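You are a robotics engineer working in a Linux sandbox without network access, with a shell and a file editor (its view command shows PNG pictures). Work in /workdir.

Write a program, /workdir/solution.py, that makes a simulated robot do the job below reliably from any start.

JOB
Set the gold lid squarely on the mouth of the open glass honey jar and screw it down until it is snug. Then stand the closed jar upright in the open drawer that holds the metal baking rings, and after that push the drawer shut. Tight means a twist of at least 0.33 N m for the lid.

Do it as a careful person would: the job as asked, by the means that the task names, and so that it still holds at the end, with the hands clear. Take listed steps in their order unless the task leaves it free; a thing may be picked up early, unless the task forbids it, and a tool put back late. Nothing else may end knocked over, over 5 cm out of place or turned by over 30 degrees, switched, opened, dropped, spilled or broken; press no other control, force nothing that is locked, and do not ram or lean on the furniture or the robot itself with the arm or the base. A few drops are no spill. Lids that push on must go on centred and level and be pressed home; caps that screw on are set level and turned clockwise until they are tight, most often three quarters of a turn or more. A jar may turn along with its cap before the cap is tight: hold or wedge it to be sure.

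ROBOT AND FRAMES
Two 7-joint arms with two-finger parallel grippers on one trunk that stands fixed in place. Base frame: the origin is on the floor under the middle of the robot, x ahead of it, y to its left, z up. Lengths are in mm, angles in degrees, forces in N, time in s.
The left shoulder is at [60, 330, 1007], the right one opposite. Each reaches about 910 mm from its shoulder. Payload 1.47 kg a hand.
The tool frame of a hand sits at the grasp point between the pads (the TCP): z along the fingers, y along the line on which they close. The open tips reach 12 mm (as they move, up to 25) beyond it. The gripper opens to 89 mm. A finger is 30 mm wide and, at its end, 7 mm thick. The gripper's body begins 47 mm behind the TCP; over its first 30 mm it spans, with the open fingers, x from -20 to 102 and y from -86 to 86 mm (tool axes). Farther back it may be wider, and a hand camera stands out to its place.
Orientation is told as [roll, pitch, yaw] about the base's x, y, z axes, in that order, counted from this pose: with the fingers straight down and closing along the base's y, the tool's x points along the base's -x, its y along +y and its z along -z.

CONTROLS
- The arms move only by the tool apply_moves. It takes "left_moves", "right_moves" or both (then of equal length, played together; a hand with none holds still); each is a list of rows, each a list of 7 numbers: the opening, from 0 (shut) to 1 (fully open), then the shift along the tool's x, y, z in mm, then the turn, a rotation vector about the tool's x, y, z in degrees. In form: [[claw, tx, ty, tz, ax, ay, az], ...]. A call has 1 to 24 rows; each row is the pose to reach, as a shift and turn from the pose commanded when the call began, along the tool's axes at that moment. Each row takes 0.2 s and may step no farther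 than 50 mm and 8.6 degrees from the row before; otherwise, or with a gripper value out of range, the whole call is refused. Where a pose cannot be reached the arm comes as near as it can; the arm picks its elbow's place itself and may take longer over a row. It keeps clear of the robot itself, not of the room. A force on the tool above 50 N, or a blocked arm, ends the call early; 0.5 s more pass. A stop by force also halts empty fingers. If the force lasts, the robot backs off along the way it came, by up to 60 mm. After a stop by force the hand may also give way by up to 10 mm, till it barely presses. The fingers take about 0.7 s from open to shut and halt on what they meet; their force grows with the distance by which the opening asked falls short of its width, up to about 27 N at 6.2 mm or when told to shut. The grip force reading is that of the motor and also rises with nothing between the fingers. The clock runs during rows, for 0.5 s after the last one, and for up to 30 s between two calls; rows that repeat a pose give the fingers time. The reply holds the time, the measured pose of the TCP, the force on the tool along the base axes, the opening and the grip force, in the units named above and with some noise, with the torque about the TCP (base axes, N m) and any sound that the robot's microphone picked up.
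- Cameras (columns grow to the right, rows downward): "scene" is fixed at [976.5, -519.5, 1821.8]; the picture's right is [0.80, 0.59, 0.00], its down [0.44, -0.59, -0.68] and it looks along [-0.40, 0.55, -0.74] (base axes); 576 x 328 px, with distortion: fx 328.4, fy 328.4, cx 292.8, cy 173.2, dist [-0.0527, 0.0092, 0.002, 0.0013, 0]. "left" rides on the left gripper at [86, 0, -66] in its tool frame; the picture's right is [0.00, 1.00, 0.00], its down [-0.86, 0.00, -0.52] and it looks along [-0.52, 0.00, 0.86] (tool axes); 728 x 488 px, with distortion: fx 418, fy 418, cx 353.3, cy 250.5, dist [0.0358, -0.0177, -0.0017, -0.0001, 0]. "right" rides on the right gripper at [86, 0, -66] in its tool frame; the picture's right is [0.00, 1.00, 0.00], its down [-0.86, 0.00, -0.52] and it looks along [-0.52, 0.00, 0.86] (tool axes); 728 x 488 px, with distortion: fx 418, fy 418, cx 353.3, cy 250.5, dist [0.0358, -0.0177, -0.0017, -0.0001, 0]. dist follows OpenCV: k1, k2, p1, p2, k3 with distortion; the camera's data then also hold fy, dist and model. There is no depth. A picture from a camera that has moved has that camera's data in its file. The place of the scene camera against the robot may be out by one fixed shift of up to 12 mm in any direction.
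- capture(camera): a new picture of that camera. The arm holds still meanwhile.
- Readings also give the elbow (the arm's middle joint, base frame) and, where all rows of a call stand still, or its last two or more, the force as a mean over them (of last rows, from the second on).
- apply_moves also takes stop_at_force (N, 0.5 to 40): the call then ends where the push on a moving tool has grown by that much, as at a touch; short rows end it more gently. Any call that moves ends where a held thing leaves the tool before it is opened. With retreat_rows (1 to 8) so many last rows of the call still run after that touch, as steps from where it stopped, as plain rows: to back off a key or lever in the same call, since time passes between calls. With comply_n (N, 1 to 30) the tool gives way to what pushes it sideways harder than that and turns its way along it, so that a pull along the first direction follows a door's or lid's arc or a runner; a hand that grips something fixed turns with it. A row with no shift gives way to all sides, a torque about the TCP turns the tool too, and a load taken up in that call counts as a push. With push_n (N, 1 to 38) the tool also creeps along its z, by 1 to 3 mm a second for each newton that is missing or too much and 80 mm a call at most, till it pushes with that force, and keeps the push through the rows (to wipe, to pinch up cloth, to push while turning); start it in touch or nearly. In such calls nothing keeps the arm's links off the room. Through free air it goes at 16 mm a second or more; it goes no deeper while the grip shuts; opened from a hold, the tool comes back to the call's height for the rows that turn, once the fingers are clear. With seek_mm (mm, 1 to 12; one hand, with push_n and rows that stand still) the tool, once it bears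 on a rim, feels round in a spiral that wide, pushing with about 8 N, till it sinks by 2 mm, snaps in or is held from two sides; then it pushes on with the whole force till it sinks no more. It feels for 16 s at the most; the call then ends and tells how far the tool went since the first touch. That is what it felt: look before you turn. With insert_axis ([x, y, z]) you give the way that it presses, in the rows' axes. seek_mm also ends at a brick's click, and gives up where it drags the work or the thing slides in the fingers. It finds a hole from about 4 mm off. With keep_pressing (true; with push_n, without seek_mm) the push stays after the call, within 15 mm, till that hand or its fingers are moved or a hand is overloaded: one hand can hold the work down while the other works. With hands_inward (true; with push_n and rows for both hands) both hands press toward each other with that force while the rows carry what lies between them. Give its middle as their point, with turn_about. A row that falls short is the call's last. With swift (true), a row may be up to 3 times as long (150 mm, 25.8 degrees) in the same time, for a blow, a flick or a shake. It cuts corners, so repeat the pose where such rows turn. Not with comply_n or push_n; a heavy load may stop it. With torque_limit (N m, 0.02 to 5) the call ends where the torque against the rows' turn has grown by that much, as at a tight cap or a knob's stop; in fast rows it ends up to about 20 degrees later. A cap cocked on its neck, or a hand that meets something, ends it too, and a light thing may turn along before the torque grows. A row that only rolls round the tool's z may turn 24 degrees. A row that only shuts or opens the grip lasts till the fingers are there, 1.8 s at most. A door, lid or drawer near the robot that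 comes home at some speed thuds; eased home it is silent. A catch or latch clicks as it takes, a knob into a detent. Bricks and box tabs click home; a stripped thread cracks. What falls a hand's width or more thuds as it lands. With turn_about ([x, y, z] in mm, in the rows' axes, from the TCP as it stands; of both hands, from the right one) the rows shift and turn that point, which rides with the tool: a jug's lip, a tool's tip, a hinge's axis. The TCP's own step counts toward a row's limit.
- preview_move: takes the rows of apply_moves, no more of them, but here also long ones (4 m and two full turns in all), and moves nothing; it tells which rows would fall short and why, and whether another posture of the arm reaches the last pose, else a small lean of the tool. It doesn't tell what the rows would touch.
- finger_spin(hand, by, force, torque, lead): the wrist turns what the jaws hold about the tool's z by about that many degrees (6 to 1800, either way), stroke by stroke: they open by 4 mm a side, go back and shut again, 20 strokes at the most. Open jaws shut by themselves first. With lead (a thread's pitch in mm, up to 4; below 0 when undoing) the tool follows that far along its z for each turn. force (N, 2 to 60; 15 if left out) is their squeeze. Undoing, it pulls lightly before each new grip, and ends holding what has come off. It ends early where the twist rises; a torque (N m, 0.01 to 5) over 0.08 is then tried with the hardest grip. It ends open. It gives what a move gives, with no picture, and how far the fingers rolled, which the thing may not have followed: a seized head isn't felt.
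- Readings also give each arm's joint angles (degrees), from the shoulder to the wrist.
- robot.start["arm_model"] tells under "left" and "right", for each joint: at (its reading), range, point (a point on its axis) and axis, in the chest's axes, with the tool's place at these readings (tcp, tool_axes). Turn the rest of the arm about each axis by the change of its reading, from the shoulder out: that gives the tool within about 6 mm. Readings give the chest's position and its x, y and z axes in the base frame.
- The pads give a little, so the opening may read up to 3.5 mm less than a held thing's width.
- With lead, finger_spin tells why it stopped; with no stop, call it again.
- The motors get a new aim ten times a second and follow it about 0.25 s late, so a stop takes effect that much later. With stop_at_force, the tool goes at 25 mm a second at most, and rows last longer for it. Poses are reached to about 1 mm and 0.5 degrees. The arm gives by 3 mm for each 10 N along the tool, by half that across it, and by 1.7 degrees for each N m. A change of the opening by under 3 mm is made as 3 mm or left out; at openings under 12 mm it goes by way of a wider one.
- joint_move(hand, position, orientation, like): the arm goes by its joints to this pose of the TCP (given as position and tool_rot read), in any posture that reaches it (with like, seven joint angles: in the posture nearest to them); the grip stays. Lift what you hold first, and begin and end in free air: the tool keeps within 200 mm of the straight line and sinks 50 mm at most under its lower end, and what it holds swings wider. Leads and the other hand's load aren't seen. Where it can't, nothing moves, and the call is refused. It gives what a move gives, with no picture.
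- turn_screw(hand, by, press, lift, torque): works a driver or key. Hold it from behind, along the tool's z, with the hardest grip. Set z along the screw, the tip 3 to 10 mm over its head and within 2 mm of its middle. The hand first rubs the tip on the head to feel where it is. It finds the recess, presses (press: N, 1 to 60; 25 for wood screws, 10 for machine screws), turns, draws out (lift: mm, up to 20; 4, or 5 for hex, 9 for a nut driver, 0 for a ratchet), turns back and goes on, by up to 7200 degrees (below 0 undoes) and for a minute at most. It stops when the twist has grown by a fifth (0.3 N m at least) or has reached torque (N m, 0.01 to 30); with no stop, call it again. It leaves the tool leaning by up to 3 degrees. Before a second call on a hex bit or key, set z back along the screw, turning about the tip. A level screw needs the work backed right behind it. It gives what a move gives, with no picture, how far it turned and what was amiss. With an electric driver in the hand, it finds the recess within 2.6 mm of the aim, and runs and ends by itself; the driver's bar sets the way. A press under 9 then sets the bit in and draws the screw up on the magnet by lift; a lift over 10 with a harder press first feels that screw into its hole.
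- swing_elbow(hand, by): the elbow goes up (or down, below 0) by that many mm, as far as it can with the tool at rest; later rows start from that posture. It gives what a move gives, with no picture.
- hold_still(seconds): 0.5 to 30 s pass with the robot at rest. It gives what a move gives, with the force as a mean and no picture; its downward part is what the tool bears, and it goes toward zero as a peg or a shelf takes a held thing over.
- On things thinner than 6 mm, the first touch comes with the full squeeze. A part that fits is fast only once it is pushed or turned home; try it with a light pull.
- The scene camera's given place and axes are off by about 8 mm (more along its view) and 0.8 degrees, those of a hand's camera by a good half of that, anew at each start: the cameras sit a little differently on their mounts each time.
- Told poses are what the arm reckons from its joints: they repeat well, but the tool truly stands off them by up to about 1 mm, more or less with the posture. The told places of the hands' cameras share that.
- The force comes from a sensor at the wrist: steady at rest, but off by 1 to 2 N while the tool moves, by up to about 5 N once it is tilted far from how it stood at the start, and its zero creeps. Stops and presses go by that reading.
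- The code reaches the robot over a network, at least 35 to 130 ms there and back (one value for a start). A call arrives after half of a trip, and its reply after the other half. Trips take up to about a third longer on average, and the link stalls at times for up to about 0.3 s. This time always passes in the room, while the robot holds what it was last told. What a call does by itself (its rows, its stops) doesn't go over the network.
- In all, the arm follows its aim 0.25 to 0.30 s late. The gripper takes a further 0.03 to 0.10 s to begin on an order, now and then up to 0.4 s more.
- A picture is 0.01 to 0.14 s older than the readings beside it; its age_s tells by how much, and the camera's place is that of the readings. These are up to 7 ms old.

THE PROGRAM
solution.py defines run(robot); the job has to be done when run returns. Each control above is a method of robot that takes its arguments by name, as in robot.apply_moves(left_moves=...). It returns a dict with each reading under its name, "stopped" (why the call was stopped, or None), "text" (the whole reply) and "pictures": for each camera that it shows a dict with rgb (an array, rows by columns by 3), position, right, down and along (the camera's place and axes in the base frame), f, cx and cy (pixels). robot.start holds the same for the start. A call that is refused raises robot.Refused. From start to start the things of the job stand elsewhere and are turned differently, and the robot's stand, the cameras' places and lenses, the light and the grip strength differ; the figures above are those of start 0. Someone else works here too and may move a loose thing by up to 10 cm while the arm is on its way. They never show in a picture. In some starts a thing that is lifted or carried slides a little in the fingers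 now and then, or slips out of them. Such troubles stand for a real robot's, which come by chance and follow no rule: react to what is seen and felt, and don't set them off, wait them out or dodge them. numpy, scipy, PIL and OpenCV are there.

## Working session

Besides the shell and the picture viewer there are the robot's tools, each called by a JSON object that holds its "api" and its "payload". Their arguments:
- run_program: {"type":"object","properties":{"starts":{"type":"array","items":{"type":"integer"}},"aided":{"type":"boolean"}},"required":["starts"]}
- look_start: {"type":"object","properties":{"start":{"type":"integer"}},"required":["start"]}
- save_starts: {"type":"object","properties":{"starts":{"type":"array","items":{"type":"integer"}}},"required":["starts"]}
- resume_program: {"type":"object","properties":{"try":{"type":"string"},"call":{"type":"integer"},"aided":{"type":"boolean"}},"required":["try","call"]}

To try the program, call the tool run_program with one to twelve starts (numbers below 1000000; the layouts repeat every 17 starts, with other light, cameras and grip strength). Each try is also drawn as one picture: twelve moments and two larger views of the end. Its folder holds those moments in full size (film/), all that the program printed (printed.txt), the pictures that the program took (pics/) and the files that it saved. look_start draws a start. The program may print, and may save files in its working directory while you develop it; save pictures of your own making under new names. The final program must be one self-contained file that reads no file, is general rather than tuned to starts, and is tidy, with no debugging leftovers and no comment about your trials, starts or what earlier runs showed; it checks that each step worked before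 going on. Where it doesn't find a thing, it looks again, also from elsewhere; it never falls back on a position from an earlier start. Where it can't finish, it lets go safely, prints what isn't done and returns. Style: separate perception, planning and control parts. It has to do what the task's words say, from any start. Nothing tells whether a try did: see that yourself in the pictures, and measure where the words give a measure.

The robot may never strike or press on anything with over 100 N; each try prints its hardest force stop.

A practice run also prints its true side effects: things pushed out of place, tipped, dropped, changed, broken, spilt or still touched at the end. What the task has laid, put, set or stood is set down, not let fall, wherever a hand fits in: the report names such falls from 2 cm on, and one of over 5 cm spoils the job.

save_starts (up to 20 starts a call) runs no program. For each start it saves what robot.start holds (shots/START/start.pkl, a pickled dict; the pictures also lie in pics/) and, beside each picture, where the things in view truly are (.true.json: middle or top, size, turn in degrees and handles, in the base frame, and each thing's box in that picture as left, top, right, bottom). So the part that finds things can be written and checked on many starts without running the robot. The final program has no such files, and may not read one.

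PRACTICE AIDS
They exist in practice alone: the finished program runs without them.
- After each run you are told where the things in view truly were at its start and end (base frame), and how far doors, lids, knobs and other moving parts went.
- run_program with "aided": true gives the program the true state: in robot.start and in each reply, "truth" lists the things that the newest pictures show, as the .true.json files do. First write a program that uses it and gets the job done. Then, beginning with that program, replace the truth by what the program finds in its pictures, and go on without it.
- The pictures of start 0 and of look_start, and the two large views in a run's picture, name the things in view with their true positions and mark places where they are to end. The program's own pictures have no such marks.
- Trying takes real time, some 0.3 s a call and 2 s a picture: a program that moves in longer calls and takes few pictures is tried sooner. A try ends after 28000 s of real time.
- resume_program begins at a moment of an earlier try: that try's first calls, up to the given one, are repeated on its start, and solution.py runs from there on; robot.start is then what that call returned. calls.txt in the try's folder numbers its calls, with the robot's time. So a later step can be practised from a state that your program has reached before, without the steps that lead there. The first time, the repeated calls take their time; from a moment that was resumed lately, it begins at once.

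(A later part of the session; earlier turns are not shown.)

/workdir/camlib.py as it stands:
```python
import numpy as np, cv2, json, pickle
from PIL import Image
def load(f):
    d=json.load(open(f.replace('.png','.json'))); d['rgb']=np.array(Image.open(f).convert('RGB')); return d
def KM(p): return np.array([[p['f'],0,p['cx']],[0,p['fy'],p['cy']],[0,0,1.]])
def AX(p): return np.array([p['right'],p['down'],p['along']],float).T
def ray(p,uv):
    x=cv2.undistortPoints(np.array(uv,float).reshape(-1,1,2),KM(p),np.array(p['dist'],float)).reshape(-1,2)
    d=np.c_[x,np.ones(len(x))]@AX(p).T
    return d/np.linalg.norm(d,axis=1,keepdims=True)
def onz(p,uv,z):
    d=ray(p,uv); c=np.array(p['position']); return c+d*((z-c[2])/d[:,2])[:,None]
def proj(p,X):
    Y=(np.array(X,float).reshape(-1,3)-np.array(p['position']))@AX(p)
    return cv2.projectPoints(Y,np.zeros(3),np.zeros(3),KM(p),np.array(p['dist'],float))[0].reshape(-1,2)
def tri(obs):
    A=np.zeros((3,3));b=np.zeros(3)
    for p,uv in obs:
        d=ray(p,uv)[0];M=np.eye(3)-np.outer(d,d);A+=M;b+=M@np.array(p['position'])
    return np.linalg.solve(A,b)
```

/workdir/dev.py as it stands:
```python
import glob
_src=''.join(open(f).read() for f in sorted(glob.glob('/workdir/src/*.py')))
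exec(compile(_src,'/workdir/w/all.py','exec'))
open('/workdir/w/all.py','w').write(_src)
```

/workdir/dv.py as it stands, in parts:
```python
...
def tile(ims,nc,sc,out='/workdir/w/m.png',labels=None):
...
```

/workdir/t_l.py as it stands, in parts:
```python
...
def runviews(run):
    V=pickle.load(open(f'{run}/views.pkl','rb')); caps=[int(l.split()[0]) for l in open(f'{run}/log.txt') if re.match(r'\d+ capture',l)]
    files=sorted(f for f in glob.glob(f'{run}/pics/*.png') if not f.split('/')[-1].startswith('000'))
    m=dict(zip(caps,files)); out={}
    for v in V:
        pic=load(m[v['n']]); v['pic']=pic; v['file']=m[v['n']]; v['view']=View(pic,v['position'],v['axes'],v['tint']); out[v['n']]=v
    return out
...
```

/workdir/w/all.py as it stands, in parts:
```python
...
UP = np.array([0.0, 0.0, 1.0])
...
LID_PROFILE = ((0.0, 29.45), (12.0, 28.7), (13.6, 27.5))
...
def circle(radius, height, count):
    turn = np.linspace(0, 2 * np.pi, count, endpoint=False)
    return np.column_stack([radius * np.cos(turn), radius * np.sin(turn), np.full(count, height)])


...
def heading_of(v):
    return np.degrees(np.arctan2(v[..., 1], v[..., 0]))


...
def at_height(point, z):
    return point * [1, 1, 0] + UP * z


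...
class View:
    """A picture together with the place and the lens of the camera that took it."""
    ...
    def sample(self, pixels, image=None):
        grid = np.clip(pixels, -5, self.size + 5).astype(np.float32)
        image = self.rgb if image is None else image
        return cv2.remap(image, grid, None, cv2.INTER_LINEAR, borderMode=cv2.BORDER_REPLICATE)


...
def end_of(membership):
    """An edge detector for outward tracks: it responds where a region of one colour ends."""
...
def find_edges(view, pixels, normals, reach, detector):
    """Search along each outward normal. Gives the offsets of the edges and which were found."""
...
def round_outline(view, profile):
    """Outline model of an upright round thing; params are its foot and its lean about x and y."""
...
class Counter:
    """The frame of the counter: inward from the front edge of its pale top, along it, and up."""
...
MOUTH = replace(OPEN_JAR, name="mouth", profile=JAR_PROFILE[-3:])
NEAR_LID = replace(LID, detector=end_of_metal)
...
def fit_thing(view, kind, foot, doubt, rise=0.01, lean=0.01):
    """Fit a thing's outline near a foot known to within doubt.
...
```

View /workdir/runs/010_start32/film.png

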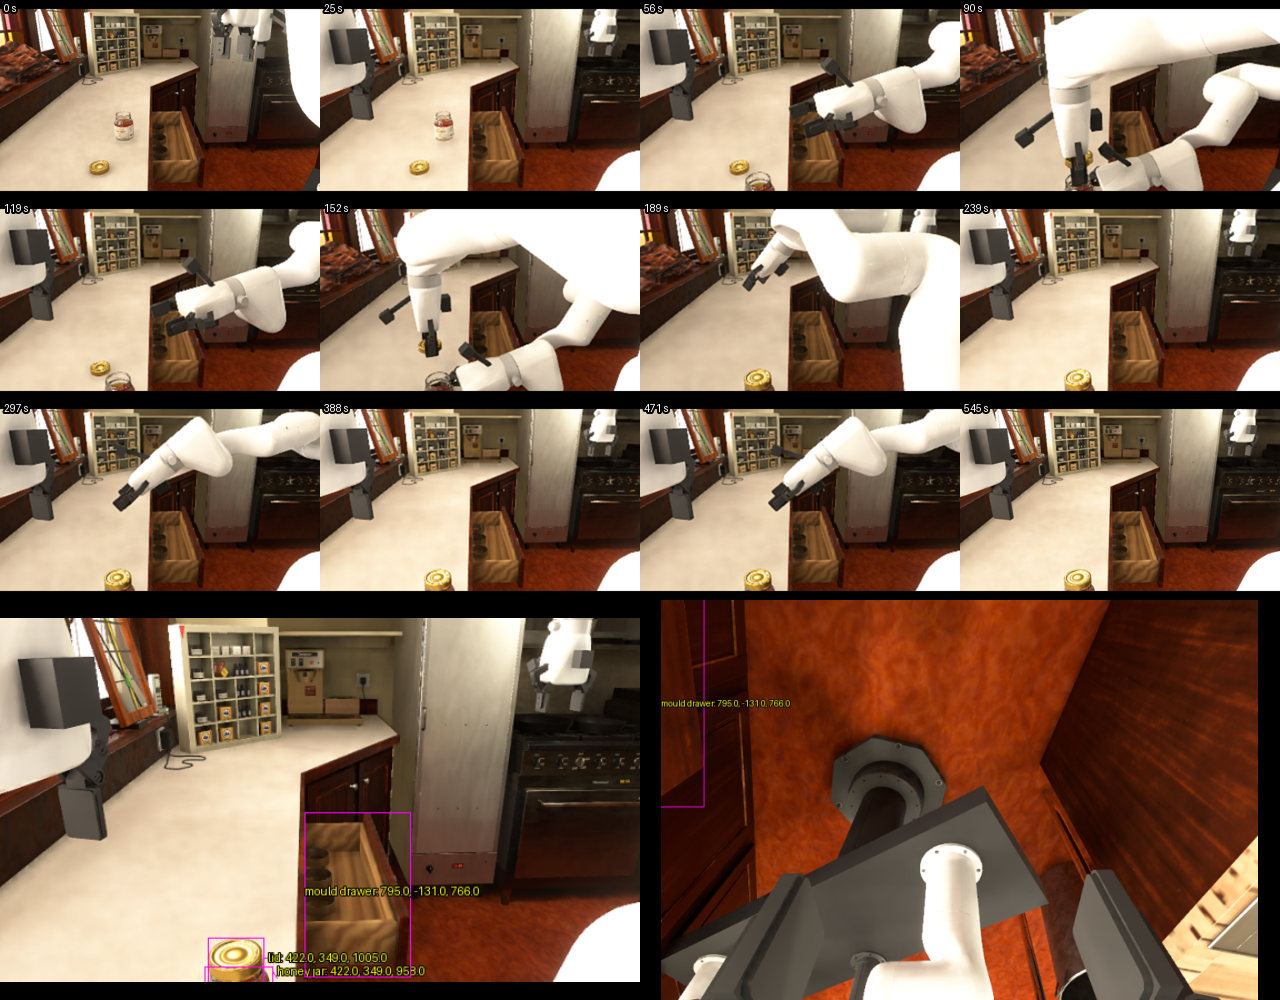

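```bash
cd /workdir; ls runs/010_start32/pics | head -60 | tr '\n' ' '; cat dv.py t_l.py; cat runs/010_start32/calls.txt | sed -n 48,56p | cut -c1-250
```

```text
000_left.json 000_left.png 000_right.json 000_right.png 000_scene.json 000_scene.png 004_left.json 004_left.png 009_right.json 009_right.png 011_right.json 011_right.png 012_scene.json 012_scene.png 015_right.json 015_right.png 019_left.json 019_left.png 021_left.json 021_left.png 024_left.json 024_left.png 039_right.json 039_right.png 041_right.json 041_right.png 044_right.json 044_right.png 048_right.json 048_right.png 051_left.json 051_left.png 053_left.json 053_left.png 056_left.json 056_left.png 064_right.json 064_right.png 082_right.json 082_right.png 084_right.json 084_right.png 087_right.json 087_right.png 089_right.json 089_right.png 094_right.json 094_right.png 096_left.json 096_left.png 098_left.json 098_left.png 101_left.json 101_left.png 108_right.json 108_right.png 110_right.json 110_right.png 112_right.json 112_right.png import pickle,glob,numpy as np,cv2
from PIL import Image
def D(s): return pickle.load(open(f'/workdir/runs/007_start{s}/data.pkl','rb'))
S=[1,4,7,9,10,12,14,15]
def tile(ims,nc,sc,out='/workdir/w/m.png',labels=None):
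    ims=[cv2.resize(np.ascontiguousarray(i),None,fx=sc,fy=sc,interpolation=cv2.INTER_AREA if sc<1 else cv2.INTER_CUBIC) for i in ims]
    h=max(i.shape[0] for i in ims);w=max(i.shape[1] for i in ims)
    W=np.zeros((h*((len(ims)+nc-1)//nc),w*nc,3),np.uint8)
    for k,i in enumerate(ims):
        if i.ndim==2: i=np.dstack([i]*3)
        if labels: cv2.putText(i,str(labels[k]),(3,12),0,0.42,(0,255,0))
        W[h*(k//nc):h*(k//nc)+i.shape[0],w*(k%nc):w*(k%nc)+i.shape[1]]=i
    Image.fromarray(W).save(out)
from t_e import *
from camlib import load
import glob,re
def runviews(run):
    V=pickle.load(open(f'{run}/views.pkl','rb')); caps=[int(l.split()[0]) for l in open(f'{run}/log.txt') if re.match(r'\d+ capture',l)]
    files=sorted(f for f in glob.glob(f'{run}/pics/*.png') if not f.split('/')[-1].startswith('000'))
    m=dict(zip(caps,files)); out={}
    for v in V:
        pic=load(m[v['n']]); v['pic']=pic; v['file']=m[v['n']]; v['view']=View(pic,v['position'],v['axes'],v['tint']); out[v['n']]=v
    return out
def draw(v,profile,params,sc=3,box=None,col=(0,255,0)):
    px,_=round_outline(v['view'],profile)(np.array(params,float)); P=px(np.array(params,float))
    if box is None:
        c=P.mean(0).astype(int); box=(max(c[0]-160,0),max(c[1]-80,0),320,160)
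    x,y,w,h=box; im=cv2.resize(v['pic']['rgb'][y:y+h,x:x+w],None,fx=sc,fy=sc,interpolation=cv2.INTER_CUBIC)
    for p in P: cv2.circle(im,tuple(((p-[x,y]+.5)*sc-.5).round().astype(int).tolist()),1,col,-1)
    return im
if __name__=='__main__':
    V=runviews('runs/008_start13')
    tile([V[n]['pic']['rgb'] for n in (31,43,45,71)],2,1.0,labels=[31,43,45,71])
48 79.8 s apply_moves
49 81.8 s apply_moves
50 85.0 s apply_moves
51 90.2 s apply_moves
52 90.3 s capture
53 91.6 s apply_moves
54 96.7 s apply_moves
55 101.1 s apply_moves
56 105.7 s apply_moves
```

```bash
cd /workdir; for s in 18 21 23 25 27 29 31 33; do echo == $s; grep -E "^## see|^## [A-Z]" runs/010_start$s/log.txt; done; grep -n -B12 -A25 "While taking" runs/010_start27/log.txt | cut -c1-220
```

```text
== 18
## see 102.0 [ 0.4 -0.1  6.2] lean 0.3 0.65
## see 102.0 [0.6 0.1 0.6] lean 0.4 0.7
## see 88.8 [-0.3 -0.3 -0. ] lean 0.6 0.65
## see 86.0 [-0.4 -0.5  0. ] lean 0.8 0.81
## The lid is on, with a twist of 0.48 N m.
## The jar stands in the drawer.
## The drawer is shut.
== 21
## Trouble: the jar slipped out of the left hand.
## see 102.0 [-0.7 -0.7  5.2] lean 2.6 0.35
## see 102.0 [0.1 0.4 1.3] lean 0.4 0.52
## see 88.8 [ 0.3  0.6 -0.4] lean 0.7 0.57
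## see 86.0 [ 0.5  0.5 -0.4] lean 0.9 0.75
## The lid is on, with a twist of 0.47 N m.
## The jar stands in the drawer.
## The drawer is shut.
== 23
## see 102.0 [0.6 1.4 6.1] lean 0.8 0.67
## see 102.0 [ 0.3 -0.4  0.2] lean 0.8 0.66
## see 88.8 [-0.1  0.2  0.1] lean 0.8 0.65
## see 86.0 [-0.2  0.   0. ] lean 1.1 0.81
## The lid is on, with a twist of 0.45 N m.
## The jar stands in the drawer.
## The drawer is shut.
== 25
## see 102.0 [1.2 1.  5.5] lean 0.1 0.72
## see 102.0 [ 0.1 -0.1  1.4] lean 0.9 0.77
## see 88.8 [0.  0.1 0. ] lean 0.8 0.74
## see 86.0 [ 0.4 -0.3  0. ] lean 1.1 0.72
## The lid is on, with a twist of 0.48 N m.
## Trouble: the closed jar slipped out of the left hand.
## The jar stands in the drawer.
## The drawer is shut.
== 27
## see 88.8 [ 2.   2.1 -9.2] lean 1.6 0.65
## While taking the lid off again: the left hand did not get a proper hold of the lid.
## Trouble: the lid slipped out of the left hand.
## see 102.0 [-0.2  0.3  6.5] lean 0.4 0.59
## see 102.0 [ 0.5 -0.7  0.2] lean 0.8 0.76
## see 102.0 [0.1 0.8 0.1] lean 0.3 0.8
## see 102.0 [-0.2 -0.2 -0.2] lean 0.4 0.74
## see 88.8 [-0.4 -0.4  0.3] lean 0.8 0.65
## see 86.0 [-0.4 -0.6  0.4] lean 1.3 0.7
## The lid is on, with a twist of 0.44 N m.
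## The jar stands in the drawer.
## The drawer is shut.
== 29
## see 102.0 [0.4 0.4 4.4] lean 0.6 0.67
## see 102.0 [-0.3 -0.2  0.7] lean 0.2 0.71
## see 88.8 [ 0.  -0.3  0.6] lean 1.0 0.64
## see 86.0 [ 0.  -0.2  0.6] lean 1.3 0.71
## The lid is on, with a twist of 0.48 N m.
## The jar stands in the drawer.
## The drawer is shut.
== 31
## see 102.0 [0.1 1.6 5. ] lean 0.4 0.67
## see 102.0 [-0.5 -0.3  0.3] lean 0.5 0.72
## see 88.8 [-0.1  0.2  0.1] lean 1.1 0.7
## see 86.0 [-0.3  0.1 -0.1] lean 1.1 0.73
## The lid is on, with a twist of 0.46 N m.
## The jar stands in the drawer.
## The drawer is shut.
== 33
## see 102.0 [-0.6  0.5  6.5] lean 0.4 0.62
## see 102.0 [ 0.2 -0.1 -0.1] lean 0.5 0.71
## see 88.8 [-1.   0.3  0.3] lean 0.8 0.67
## see 86.0 [-1.   0.4  0.4] lean 0.9 0.8
## The lid is on, with a twist of 0.49 N m.
## The jar stands in the drawer.
## The drawer is shut.
60-43 t70.0 apply l p[536.9, 353.9, 933.3] r[-0.1, 0.1, -177.3] F[-0.1, 0.2, 0.1] T0.0 g88.8 q[-15, 4, 12, 119, -1, 58, 1]  
61-44 t71.8 apply l p[536.9, 353.8, 933.3] r[-0.1, 0.1, -177.3] F[-0.1, 0.1, 0.2] T0.0 g59.1 q[-15, 4, 12, 119, -1, 58, 1]  
62-45 t73.1 apply l p[536.3, 353.8, 1004.9] r[0.0, 0.3, -177.4] F[-0.4, 0.0, -0.1] T0.0 g1.6 q[-15, 0, 12, 111, 0, 69, 0]  ['stopped in row 5 (left hand): the held thing left the tool; the commanded pose is now the measu
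63-46 t74.5 apply l p[536.1, 353.8, 1005.3] r[0.0, 0.3, -177.3] F[-0.1, 0.0, -0.1] T0.0 g88.8 q[-15, 0, 12, 111, 0, 69, 0]  
64-47 t75.7 apply l p[535.8, 354.0, 1050.2] r[0.0, 0.3, -177.3] F[0.0, 0.1, 0.1] T-0.01 g88.8 q[-15, -1, 12, 104, 0, 76, 0]  
65-48 capture right [('honey jar', [599.0, 174.0, 958.0], 0, -111.0), ('lid', [537.0, 356.0, 917.0], 0, -132.0)]
66-## see 88.8 [ 2.   2.1 -9.2] lean 1.6 0.65
67-49 t77.2 apply l p[535.6, 353.7, 1130.0] r[0.0, 0.3, -177.3] F[-0.2, 0.0, 0.1] T-0.01 g88.8 q[-14, 1, 12, 89, 0, 90, 0]  
68-50 t79.2 joint l p[522.2, 198.6, 1130.0] r[0.0, 0.1, -137.1] F[-0.2, 0.1, -0.1] T0.0 g88.8 q[-4, 2, 20, 88, -1, 90, 59]  
69-51 t80.7 apply l p[600.7, 177.3, 1071.7] r[-0.1, 0.0, -136.6] F[0.0, 0.1, 0.0] T0.0 g88.8 q[0, 18, 20, 77, -6, 86, 63]  
70-52 t83.9 apply l p[601.0, 176.5, 1012.8] r[-0.2, 0.0, -137.1] F[-0.2, -0.1, 0.0] T0.0 g88.8 q[0, 18, 20, 88, -6, 76, 63] {'stop_at_force': 7.0} 
71-53 t85.6 apply l p[601.1, 176.3, 1013.2] r[-0.1, 0.0, -137.1] F[-0.5, -0.2, 0.1] T-0.05 g53.7 q[0, 18, 20, 88, -6, 76, 63]  
72:## While taking the lid off again: the left hand did not get a proper hold of the lid.
73-## Trouble: the lid slipped out of the left hand.
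74-54 t86.8 apply l p[601.0, 176.3, 1013.2] r[-0.1, 0.0, -137.1] F[-0.2, 0.0, -0.1] T0.0 g88.8 q[0, 18, 20, 88, -6, 76, 63]  
75-55 t88.6 apply l p[601.0, 177.4, 1112.4] r[0.3, 0.1, -137.1] F[-0.1, 0.1, -0.1] T-0.01 g88.8 q[2, 20, 20, 68, -6, 92, 62]  
76-56 t89.8 apply r p[595.6, 171.5, 954.1] r[0.0, 77.0, -136.9] F[-1.0, 1.2, -0.7] T-0.25 g88.8 q[41, 42, 3, 107, 1, -46, -2]  
77-57 t91.5 apply r p[524.6, 105.3, 976.8] r[-0.1, 77.0, -137.0] F[-0.5, 1.3, -1.0] T-0.2 g88.8 q[40, 26, 3, 131, 1, -55, -2]  
78-58 t94.2 apply r p[524.5, 105.4, 1129.1] r[0.0, 76.9, -136.9] F[-0.9, 1.7, -1.0] T-0.28 g88.8 q[39, 5, 4, 129, 1, -31, -1]  
79-59 t97.7 joint r p[389.0, -520.1, 1200.1] r[0.0, 0.4, 149.9] F[0.0, 0.0, -0.3] T-0.01 g88.8 q[-29, -14, -1, 93, 0, 101, 0]  
80-60 t99.0 apply l p[522.4, 199.2, 1130.8] r[-0.1, 0.0, -137.1] F[-0.1, 0.0, 0.0] T-0.01 g88.8 q[-2, 2, 19, 88, -1, 90, 59]  
81-61 t100.6 joint l p[484.5, 300.1, 1134.4] r[0.2, 40.1, -134.8] F[-0.9, 0.0, 0.6] T-0.05 g88.8 q[19, -26, 2, 126, -39, 67, 77]  
82-62 capture left [('honey jar', [598.0, 174.0, 958.0], 0, -111.0), ('lid', [537.0, 356.0, 917.0], 0, -132.0)]
83-## fit jar [599.  174.3 910. ] d14.4 0.53
84-## fit lid [537.9 356.5 910. ] d4.8 0.84
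85-63 t104.3 joint l p[388.6, 520.2, 1199.8] r[0.2, 0.1, -150.0] F[-0.2, 0.1, 0.0] T-0.01 g88.8 q[-30, -14, 0, 92, 0, 101, 0]  
86-64 t107.8 joint r p[525.6, 104.6, 1129.5] r[0.0, 77.0, -136.8] F[-0.9, 1.4, -1.1] T-0.24 g88.8 q[40, 5, 2, 129, 0, -31, 0]  
87-65 capture right [('honey jar', [598.0, 174.0, 958.0], 0, -111.0), ('lid', [537.0, 356.0, 917.0], 0, -132.0)]
88-## fit jar [598.6 174.8 910. ] d8.4 0.87
89-## fit lid [536.9 356.7 910. ] d1.3 0.61
90-66 t110.1 apply r p[524.8, 104.5, 976.0] r[0.0, 77.0, -136.8] F[-0.4, 1.4, -0.4] T-0.19 g88.8 q[40, 27, 3, 131, 0, -55, -2]  
91-67 capture right [('honey jar', [598.0, 174.0, 958.0], 0, -111.0), ('lid', [537.0, 356.0, 917.0], 0, -132.0)]
92-## fit jar [598.7 174.3 910. ] d11.1 0.76
93-## fit lid [537.3 357.3 910. ] d8.8 0.84
94-68 t115.2 apply r p[596.5, 171.0, 954.2] r[0.0, 77.0, -137.3] F[-0.7, 1.4, -0.8] T-0.23 g88.8 q[42, 42, 1, 107, 1, -46, -1] {'stop_at_force': 7.0} 
95-69 capture right [('honey jar', [598.0, 174.0, 958.0], 0, -111.0), ('lid', [537.0, 356.0, 917.0], 0, -132.0)]
96-## fit jar [599.1 174.2 910. ] d0.4 0.52
97-70 t116.2 apply r p[595.9, 171.6, 954.3] r[0.0, 77.0, -136.7] F[-0.7, 1.4, -0.9] T-0.23 g88.8 q[42, 42, 1, 107, 0, -46, -1]  
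```

```bash
cd /workdir; cat > t_x.py <<'E'
from t_l import *
V=runviews('runs/010_start32')
tile([V[n]['pic']['rgb'] for n in (52,88,94,96)],2,1.0,labels=[52,88,94,96])
E
python3 t_x.py
```

```text
(no output)
```

View /workdir/w/m.png

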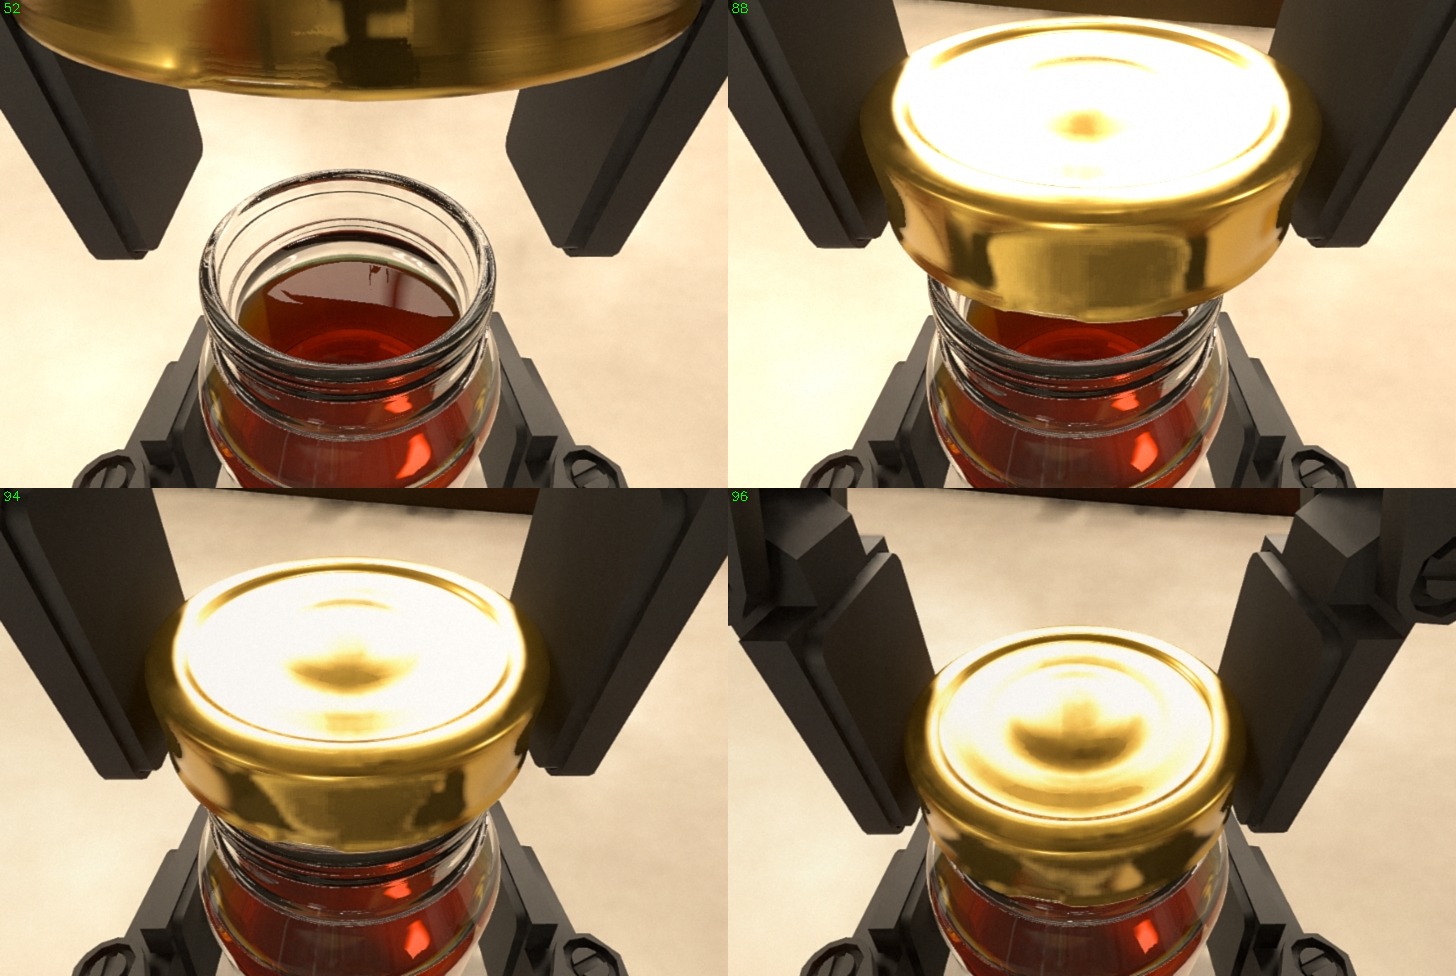

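```bash
cd /workdir; cat t_e.py | head -20; cat > t_n.py <<'E'
from t_l import *
import os
def dataset():
    out=[]
    for run in sorted(glob.glob('runs/0*_start*')):
        if not os.path.exists(run+'/views.pkl'): continue
        try: V=runviews(run)
        except Exception as e: print(run,e); continue
        for n,v in V.items():
            if not v.get('truth'): continue
            T={t['name']:t for t in v['truth']}
            if 'honey jar' not in T: continue
            jar=np.array(T['honey jar']['centre'],float)
            z=v['R'][:,2]
            if abs(z[2])>0.3 or np.linalg.norm((v['p']-jar)[:2])>10: continue
            lid=np.array(T['lid']['centre'],float) if 'lid' in T else None
            if lid is not None and np.linalg.norm((lid-jar)[:2])>15: lid=None
            v.update(run=run,jar=jar,lid=lid,tilt=T['lid'].get('tilt') if lid is not None else None); v.pop('view'); v.pop('truth')
            out.append(v)
    return out
if __name__=='__main__':
    D=dataset(); pickle.dump(D,open('w/near.pkl','wb')); print(len(D),sum(v['lid'] is not None for v in D))
    L=[v for v in D if v['lid'] is not None and 1004.5<v['lid'][2]<1008]
    print(len(L))
    tile([v['pic']['rgb'][90:460,140:580] for v in L],6,0.6,labels=[v['run'][5:]+':'+str(v['n']) for v in L])
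E
python3 t_n.py
```

```text
from dev import *
from dv import *
import json,time
np.set_printoptions(suppress=True,linewidth=200,precision=2)
def truth(s):
    th={}
    for c in ('scene','left','right'):
        for t in json.load(open(f'shots/{s}/pics/000_{c}.true.json'))['things']: th.setdefault(t['name'],t)
    return th
DD={0:(842,-84),1:(585,-505),2:(771,57),3:(842,-14),5:(913,-84)}
for k in(4,9,15,16):DD[k]=DD[0]
for k in(6,7,8,10,11,12,13,14):DD[k]=(771,-14)
def truecounter(s):
    s%=17; h=0 if s==1 else 45
    return Counter(h,direction(h)@[*DD[s],0]-50)
def start(s): return pickle.load(open(f'shots/{s}/start.pkl','rb'))
def calibrated(s):
    X=D(s); M={}
    try: return X,pickle.load(open(f'w/mount{s}.pkl','rb'))
    except FileNotFoundError: pass
133 88
18
```

View /workdir/w/m.png

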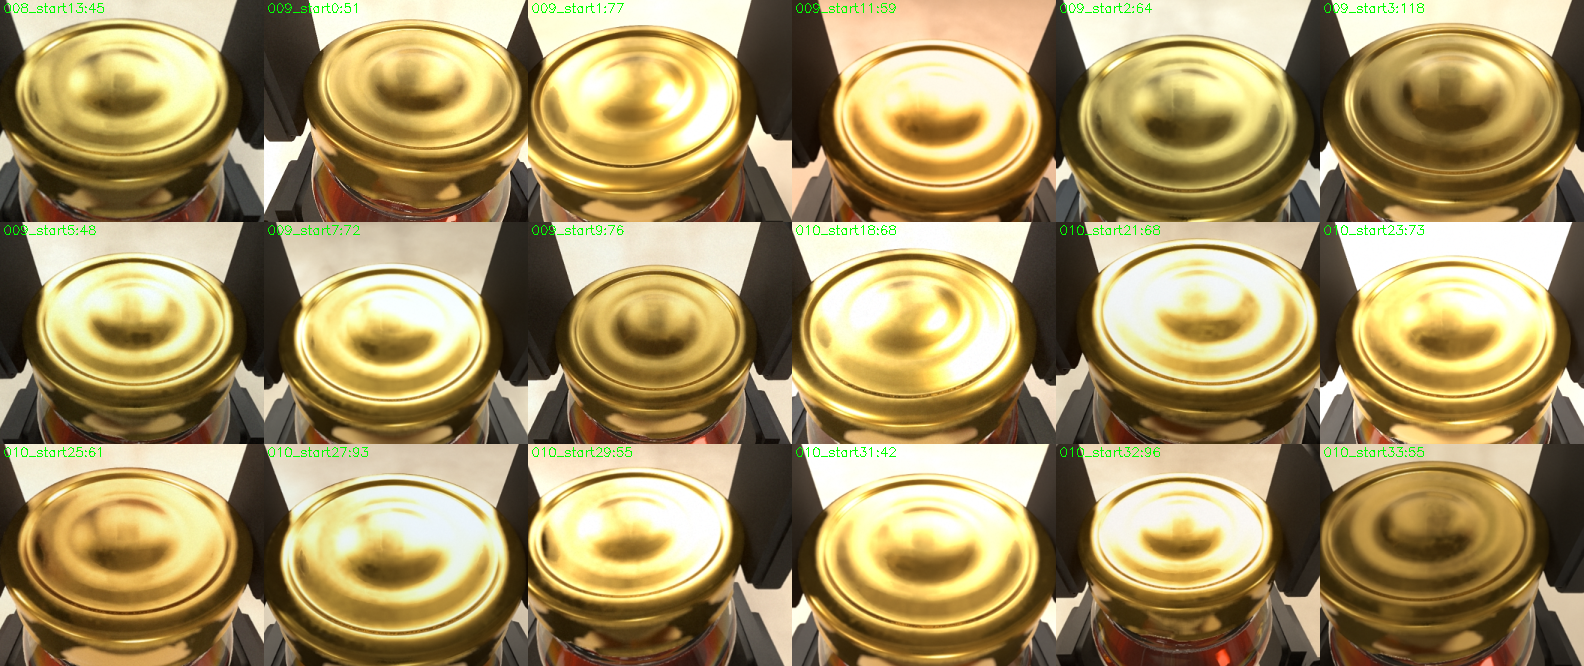

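```bash
cd /workdir; cat > t_o.py <<'E'
from t_l import *
import dev
DS=pickle.load(open('w/near.pkl','rb'))
for v in DS: v['view']=View(v['pic'],v['position'],v['axes'],v['tint'])
def mouth(v):
    c=[u for u in DS if u['run']==v['run'] and u['n']<=v['n'] and u['lid'] is None and np.linalg.norm(u['p']-v['p'])<1.0]
    if not c: return None
    u=c[-1]
    if 'mouth' not in u: u['mouth']=fit_thing(u['view'],MOUTH,at_height(u['jar'],910),4,rise=0.5)[0]
    return u['mouth']
def show(v,params,det,reach=6,sc=2):
    px,N=round_outline(v['view'],LID_PROFILE)(params); P=px(params)
    off,f=find_edges(v['view'],P,N,reach,det)
    c=P.mean(0).astype(int); x,y,w,h=max(c[0]-230,0),max(c[1]-175,0),460,350
    im=cv2.resize(v['pic']['rgb'][y:y+h,x:x+w],None,fx=sc,fy=sc,interpolation=cv2.INTER_CUBIC)
    im=(255*(im/255.)**0.6).astype(np.uint8)
    for p,n,o,k in zip(P,N,off,f):
        cv2.circle(im,tuple(((p-[x,y]+.5)*sc-.5).round().astype(int).tolist()),1,(0,0,255),-1)
        if k: cv2.circle(im,tuple(((p+n*o-[x,y]+.5)*sc-.5).round().astype(int).tolist()),2,(0,200,0),-1)
    return im
if __name__=='__main__':
    ims=[]
    for run,n,h in (('010_start32',96,88.8),('010_start32',94,102),('010_start21',64,108),('010_start33',55,88.8)):
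        v=[u for u in DS if u['run'].endswith(run) and u['n']==n][0]; m=mouth(v); print(v['tint'],m,v['lid'])
        fits=[fit_thing(v['view'],NEAR_LID,m+UP*(h+r),6,rise=3,lean=4) for r in (0,-6,6)]
        for f in fits: print(f[0]-m-UP*h,f[1],f[2])
        f=fits[0]
        ims.append(show(v,np.r_[f[0],f[1]],end_of_metal))
    tile(ims,2,0.85)
E
python3 t_o.py
```

```text
[1.   0.88 0.73] [424.32 347.86 908.5 ] [ 423.  348. 1006.]
[ 1.68  1.47 -4.35] [3.3  0.99] 0.4838709677419355
[-0.99 -0.68 -0.32] [-1.13  4.74] 0.37398373983739835
[-1.11 -1.95  1.17] [-5.3  3.1] 0.2661290322580645
[1.   0.88 0.73] [424.32 347.86 908.5 ] [ 423.  348. 1020.]
[ 0.04 -0.28  0.21] [-0.79  0.24] 0.3870967741935484
[ 0.04 -0.28  0.21] [-0.78  0.26] 0.3870967741935484
[ 0.03 -0.29  0.22] [-0.8   0.27] 0.3790322580645161
[1.   0.91 0.78] [421.46 352.45 910.89] [ 421.  351. 1025.]
[-0.67 -0.71 -0.73] [-2.61  0.02] 0.3252032520325203
[-0.66 -0.7  -0.78] [-2.57 -0.24] 0.3387096774193548
[-0.67 -0.71 -0.74] [-2.58 -0.04] 0.34146341463414637
[1.   0.92 0.78] None [ 416.  355. 1006.]Traceback (most recent call last):
  File "/workdir/t_o.py", line 25, in <module>
    fits=[fit_thing(v['view'],NEAR_LID,m+UP*(h+r),6,rise=3,lean=4) for r in (0,-6,6)]
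                                       ~^~~~~~~~~
TypeError: unsupported operand type(s) for +: 'NoneType' and 'float'
```

View /workdir/w/m.png

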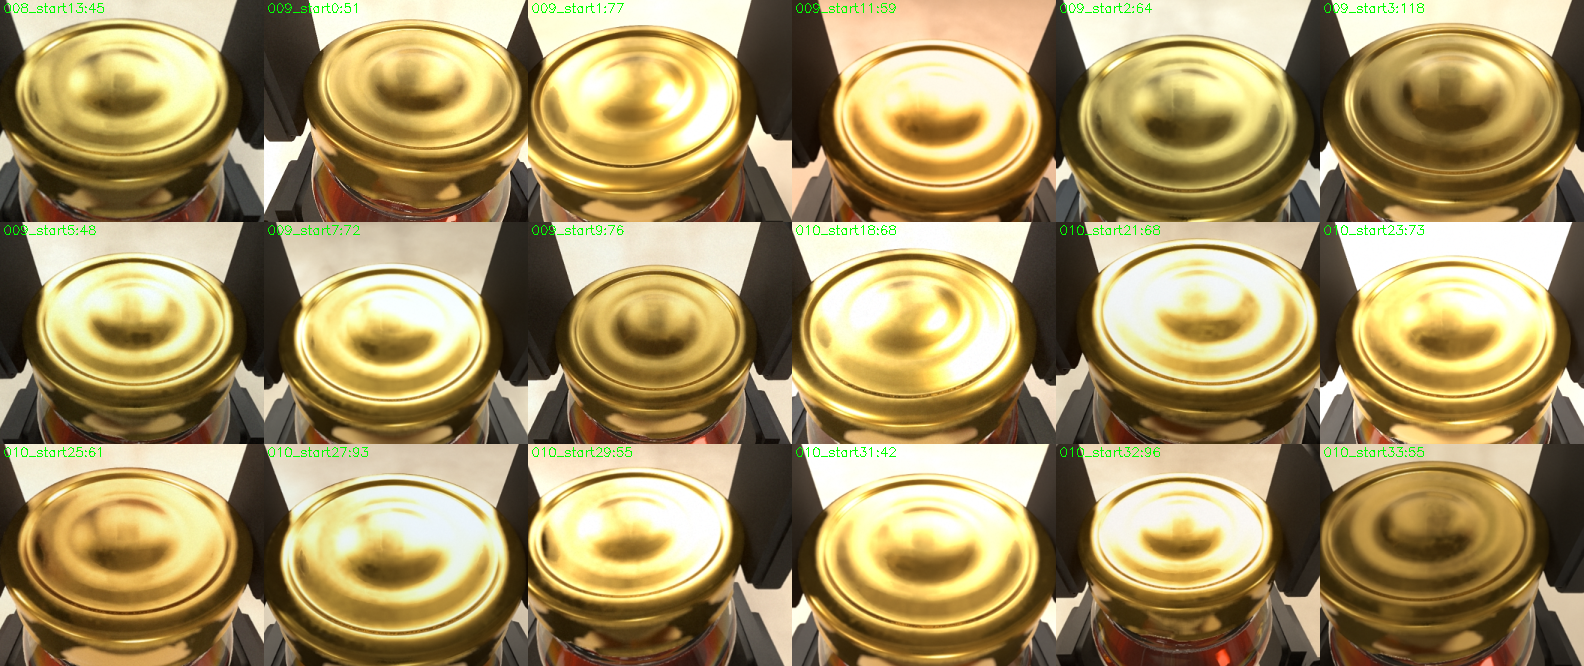

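```bash
cd /workdir; sed -i "s/np.linalg.norm(u\['p'\]-v\['p'\])<1.0/np.linalg.norm(u['p']-v['p'])<3.0/" t_o.py; sed -i "s/ims.append(show(v,np.r_\[f\[0\],f\[1\]\],end_of_metal))/ims.append(show(v,np.r_[m+UP*h,0,0],end_of_metal,12))/" t_o.py; python3 t_o.py | tail -4
```

```text
[1.   0.92 0.78] [416.39 355.15 910.06] [ 416.  355. 1006.]
[-1.    0.28  0.31] [-0.74 -0.01] 0.6693548387096774
[-1.    0.27  0.32] [-0.76  0.  ] 0.6612903225806451
[-1.    0.27  0.31] [-0.74 -0.01] 0.6774193548387096
```

View /workdir/w/m.png

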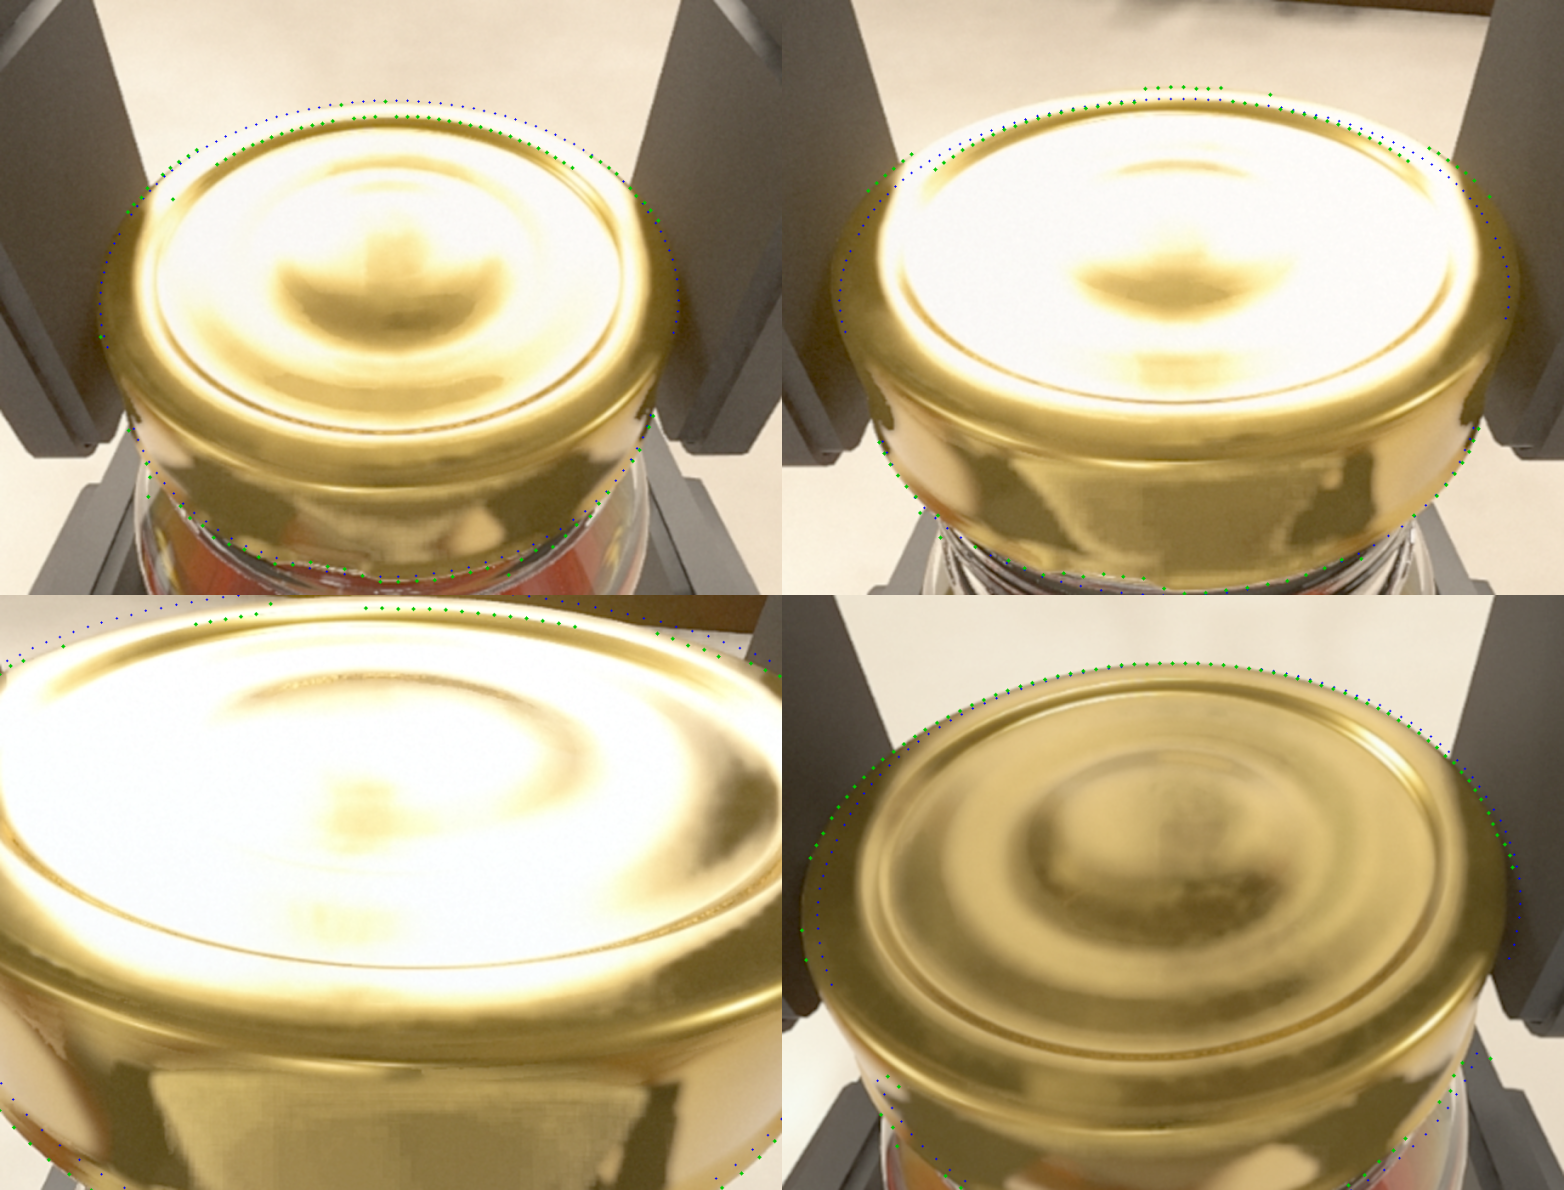

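```bash
cd /workdir; cat > t_q.py <<'E'
from t_o import *
def strip(v,params,reach=16):
    px,N=round_outline(v['view'],LID_PROFILE)(params); P=px(params)
    steps=np.arange(-reach,reach+.1,.5); T=N[:,::-1]*[1,-1]
    C=np.mean([v['view'].sample(P[:,None]+T[:,None]*t+N[:,None]*steps[:,None]) for t in (-3,-1.5,0,1.5,3)],0)
    o=np.argsort(np.arctan2(N[:,0],N[:,1])%(2*np.pi)); C=C[o]
    L=np.log(C+15); G=np.linalg.norm(np.gradient(L,axis=1),axis=-1)
    a=(255*np.clip(C/255,0,1)**.6).astype(np.uint8); b=np.dstack([np.clip(G/0.06*255,0,255).astype(np.uint8)]*3)
    return np.concatenate([a.transpose(1,0,2)[::-1],b.transpose(1,0,2)[::-1]],0)
if __name__=='__main__':
    ims=[];lab=[]
    seen=set()
    for v in DS:
        if v['lid'] is None or not 1015<v['lid'][2]<1022 or v['run'] in seen: continue
        m=mouth(v)
        if m is None: continue
        seen.add(v['run'])
        f=fit_thing(v['view'],NEAR_LID,m+UP*102,6,rise=3,lean=4)
        ims.append(cv2.resize(strip(v,np.r_[f[0],f[1]]),(128,130))); lab.append(v['run'][5:])
    tile(ims,6,2.1,labels=lab)
E
python3 t_q.py | tail -4
```

```text
(no output)
```

View /workdir/w/m.png

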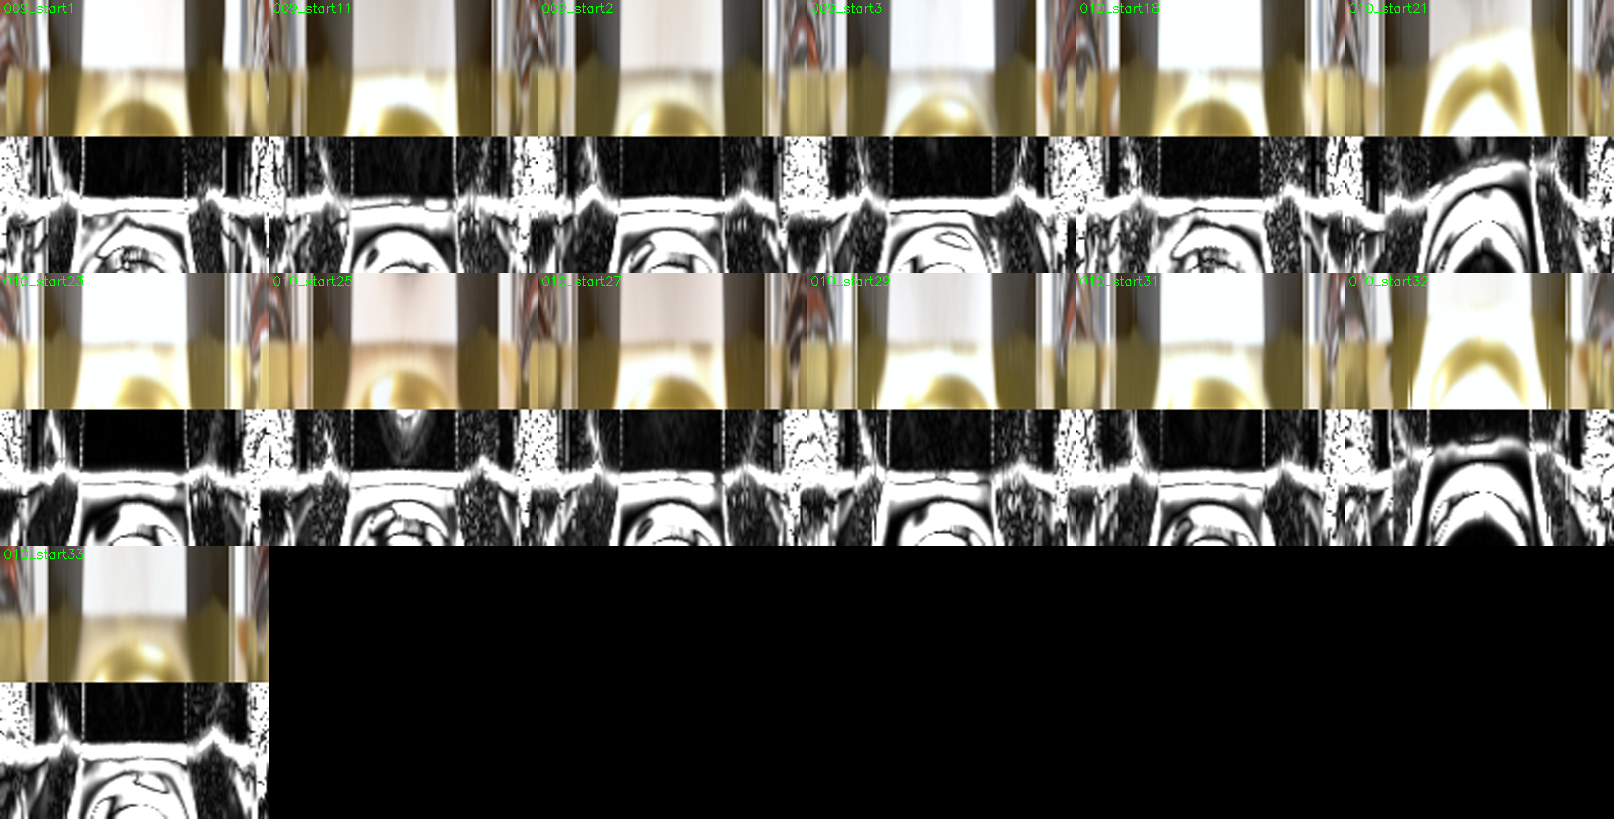

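```bash
cd /workdir; cat > t_r.py <<'E'
from t_o import *
import sys
def metal2(colours, slope, th=3.0):
    change = cv2.blur(np.gradient(np.log(colours + 15), axis=1), (1, 3))
    contrast = 100 * np.linalg.norm(change, axis=-1)
    place = np.arange(contrast.shape[1])
    outermost = ((contrast > th) * place).max(1, keepdims=True)
    plain = outermost < len(place) - 5
    return np.where(plain, contrast * (contrast > th) * (place > outermost - 8), end_of(goldness)(colours, slope))
def evaluate(kind,verbose=True):
    R=[]
    for v in DS:
        if v['lid'] is None or v['lid'][2]>1032: continue
        m=mouth(v)
        if m is None: continue
        h=v['lid'][2]-917; nominal=102 if h>95 else 88.8 if h>87.5 else 86
        fits=[fit_thing(v['view'],kind,m+UP*(nominal+r),6,rise=3,lean=4) for r in (0,-6,6)]
        f=max(fits,key=lambda f:f[2]); e=f[0]-m-UP*h-at_height(v['lid']-v['jar'],0)
        hd=heading_of(v['R'][:,2]); A=Counter(hd,0).axes
        e=e@A; l=np.r_[f[1],0]@A; v['fit']=f
        R.append([nominal,*e,l[0],l[1],f[2],np.ptp([g[0][2] for g in fits])])
        if verbose and (abs(e[2])>1.5 or np.hypot(*l[:2])>2.2 or f[2]<0.5): print(v['run'][5:],v['n'],h,e,l[:2],'%.2f'%f[2])
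    R=np.array(R)
    for k in (102,88.8,86): r=R[R[:,0]==k]; print(k,len(r),r[:,1:].mean(0),r[:,1:].std(0),'minshare %.2f'%r[:,6].min())
    return R
if __name__=='__main__':
    print('old'); evaluate(NEAR_LID)
    print('new'); evaluate(replace(NEAR_LID,detector=metal2))
E
time python3 t_r.py
```

```text
old
010_start21 64 108.0 [ 0.42 -0.16 -0.78] [-1.41  2.17] 0.34
010_start32 88 112.0 [-1.29 -0.48  0.68] [-0.07  2.49] 0.34
010_start32 90 102.0 [-1.16 -0.48 -0.1 ] [-0.82  2.49] 0.42
010_start32 92 102.0 [-0.42 -0.53 -1.16] [-0.9   1.14] 0.37
010_start32 94 103.0 [-0.23 -0.17 -0.79] [-0.16  0.81] 0.39
010_start32 96 89.0 [ 2.09 -0.79 -4.55] [ 2.43 -2.44] 0.48
102 52 [ 0.01 -0.19  0.09 -0.06  0.56  0.68  1.4 ] [0.54 0.46 0.47 0.4  0.52 0.11 3.22] minshare 0.34
88.8 18 [-0.07  0.05 -0.27  0.19  0.6   0.66  0.38] [0.7  0.4  1.07 0.57 0.77 0.08 1.27] minshare 0.48
86 17 [-0.24 -0.06  0.17  0.11  0.99  0.76  0.01] [0.5  0.48 0.24 0.19 0.27 0.06 0.02] minshare 0.65
new
009_start11 51 104.0 [-1.26  0.41 -0.02] [-1.2  -0.69] 0.42
009_start11 55 104.0 [-2.24 -0.32  0.56] [0.87 0.16] 0.35
009_start2 53 104.0 [-3.18 -0.56  0.57] [ 0.94 -2.24] 0.53
009_start7 70 105.0 [-5.19 -1.06  0.69] [ 0.24 -2.88] 0.54
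010_start21 66 104.0 [-4.37  0.86 -1.61] [ 1.49 -4.59] 0.38
010_start21 68 89.0 [-0.92  0.08 -0.29] [-0.05  0.47] 0.48
010_start27 87 102.0 [-2.23 -0.82  0.41] [1.2  0.73] 0.45
010_start27 89 102.0 [-3.82 -0.09  0.25] [ 1.6  -1.98] 0.39
010_start27 91 101.0 [-2.6  -0.73  1.11] [ 1.4  -0.66] 0.46
010_start29 53 102.0 [-0.01 -0.75  0.82] [-0.05  1.62] 0.45
010_start29 55 89.0 [-2.21 -0.57  0.62] [ 1.45 -0.82] 0.46
010_start29 80 86.0 [-1.5  -0.71  0.76] [3.22 1.08] 0.48
102 52 [-0.9  -0.24  0.22  0.17  0.04  0.64  3.31] [1.59 0.52 0.5  0.59 1.22 0.13 2.17] minshare 0.35
88.8 18 [-0.99  0.09  0.07  0.02  0.23  0.64  0.29] [0.87 0.37 0.35 0.6  0.93 0.1  0.46] minshare 0.46
86 17 [-0.47 -0.12  0.13  0.24  0.96  0.73  0.04] [0.6  0.5  0.31 0.85 0.6  0.11 0.08] minshare 0.48
real	0m26.436s
user	0m26.245s
sys	0m0.352s
```

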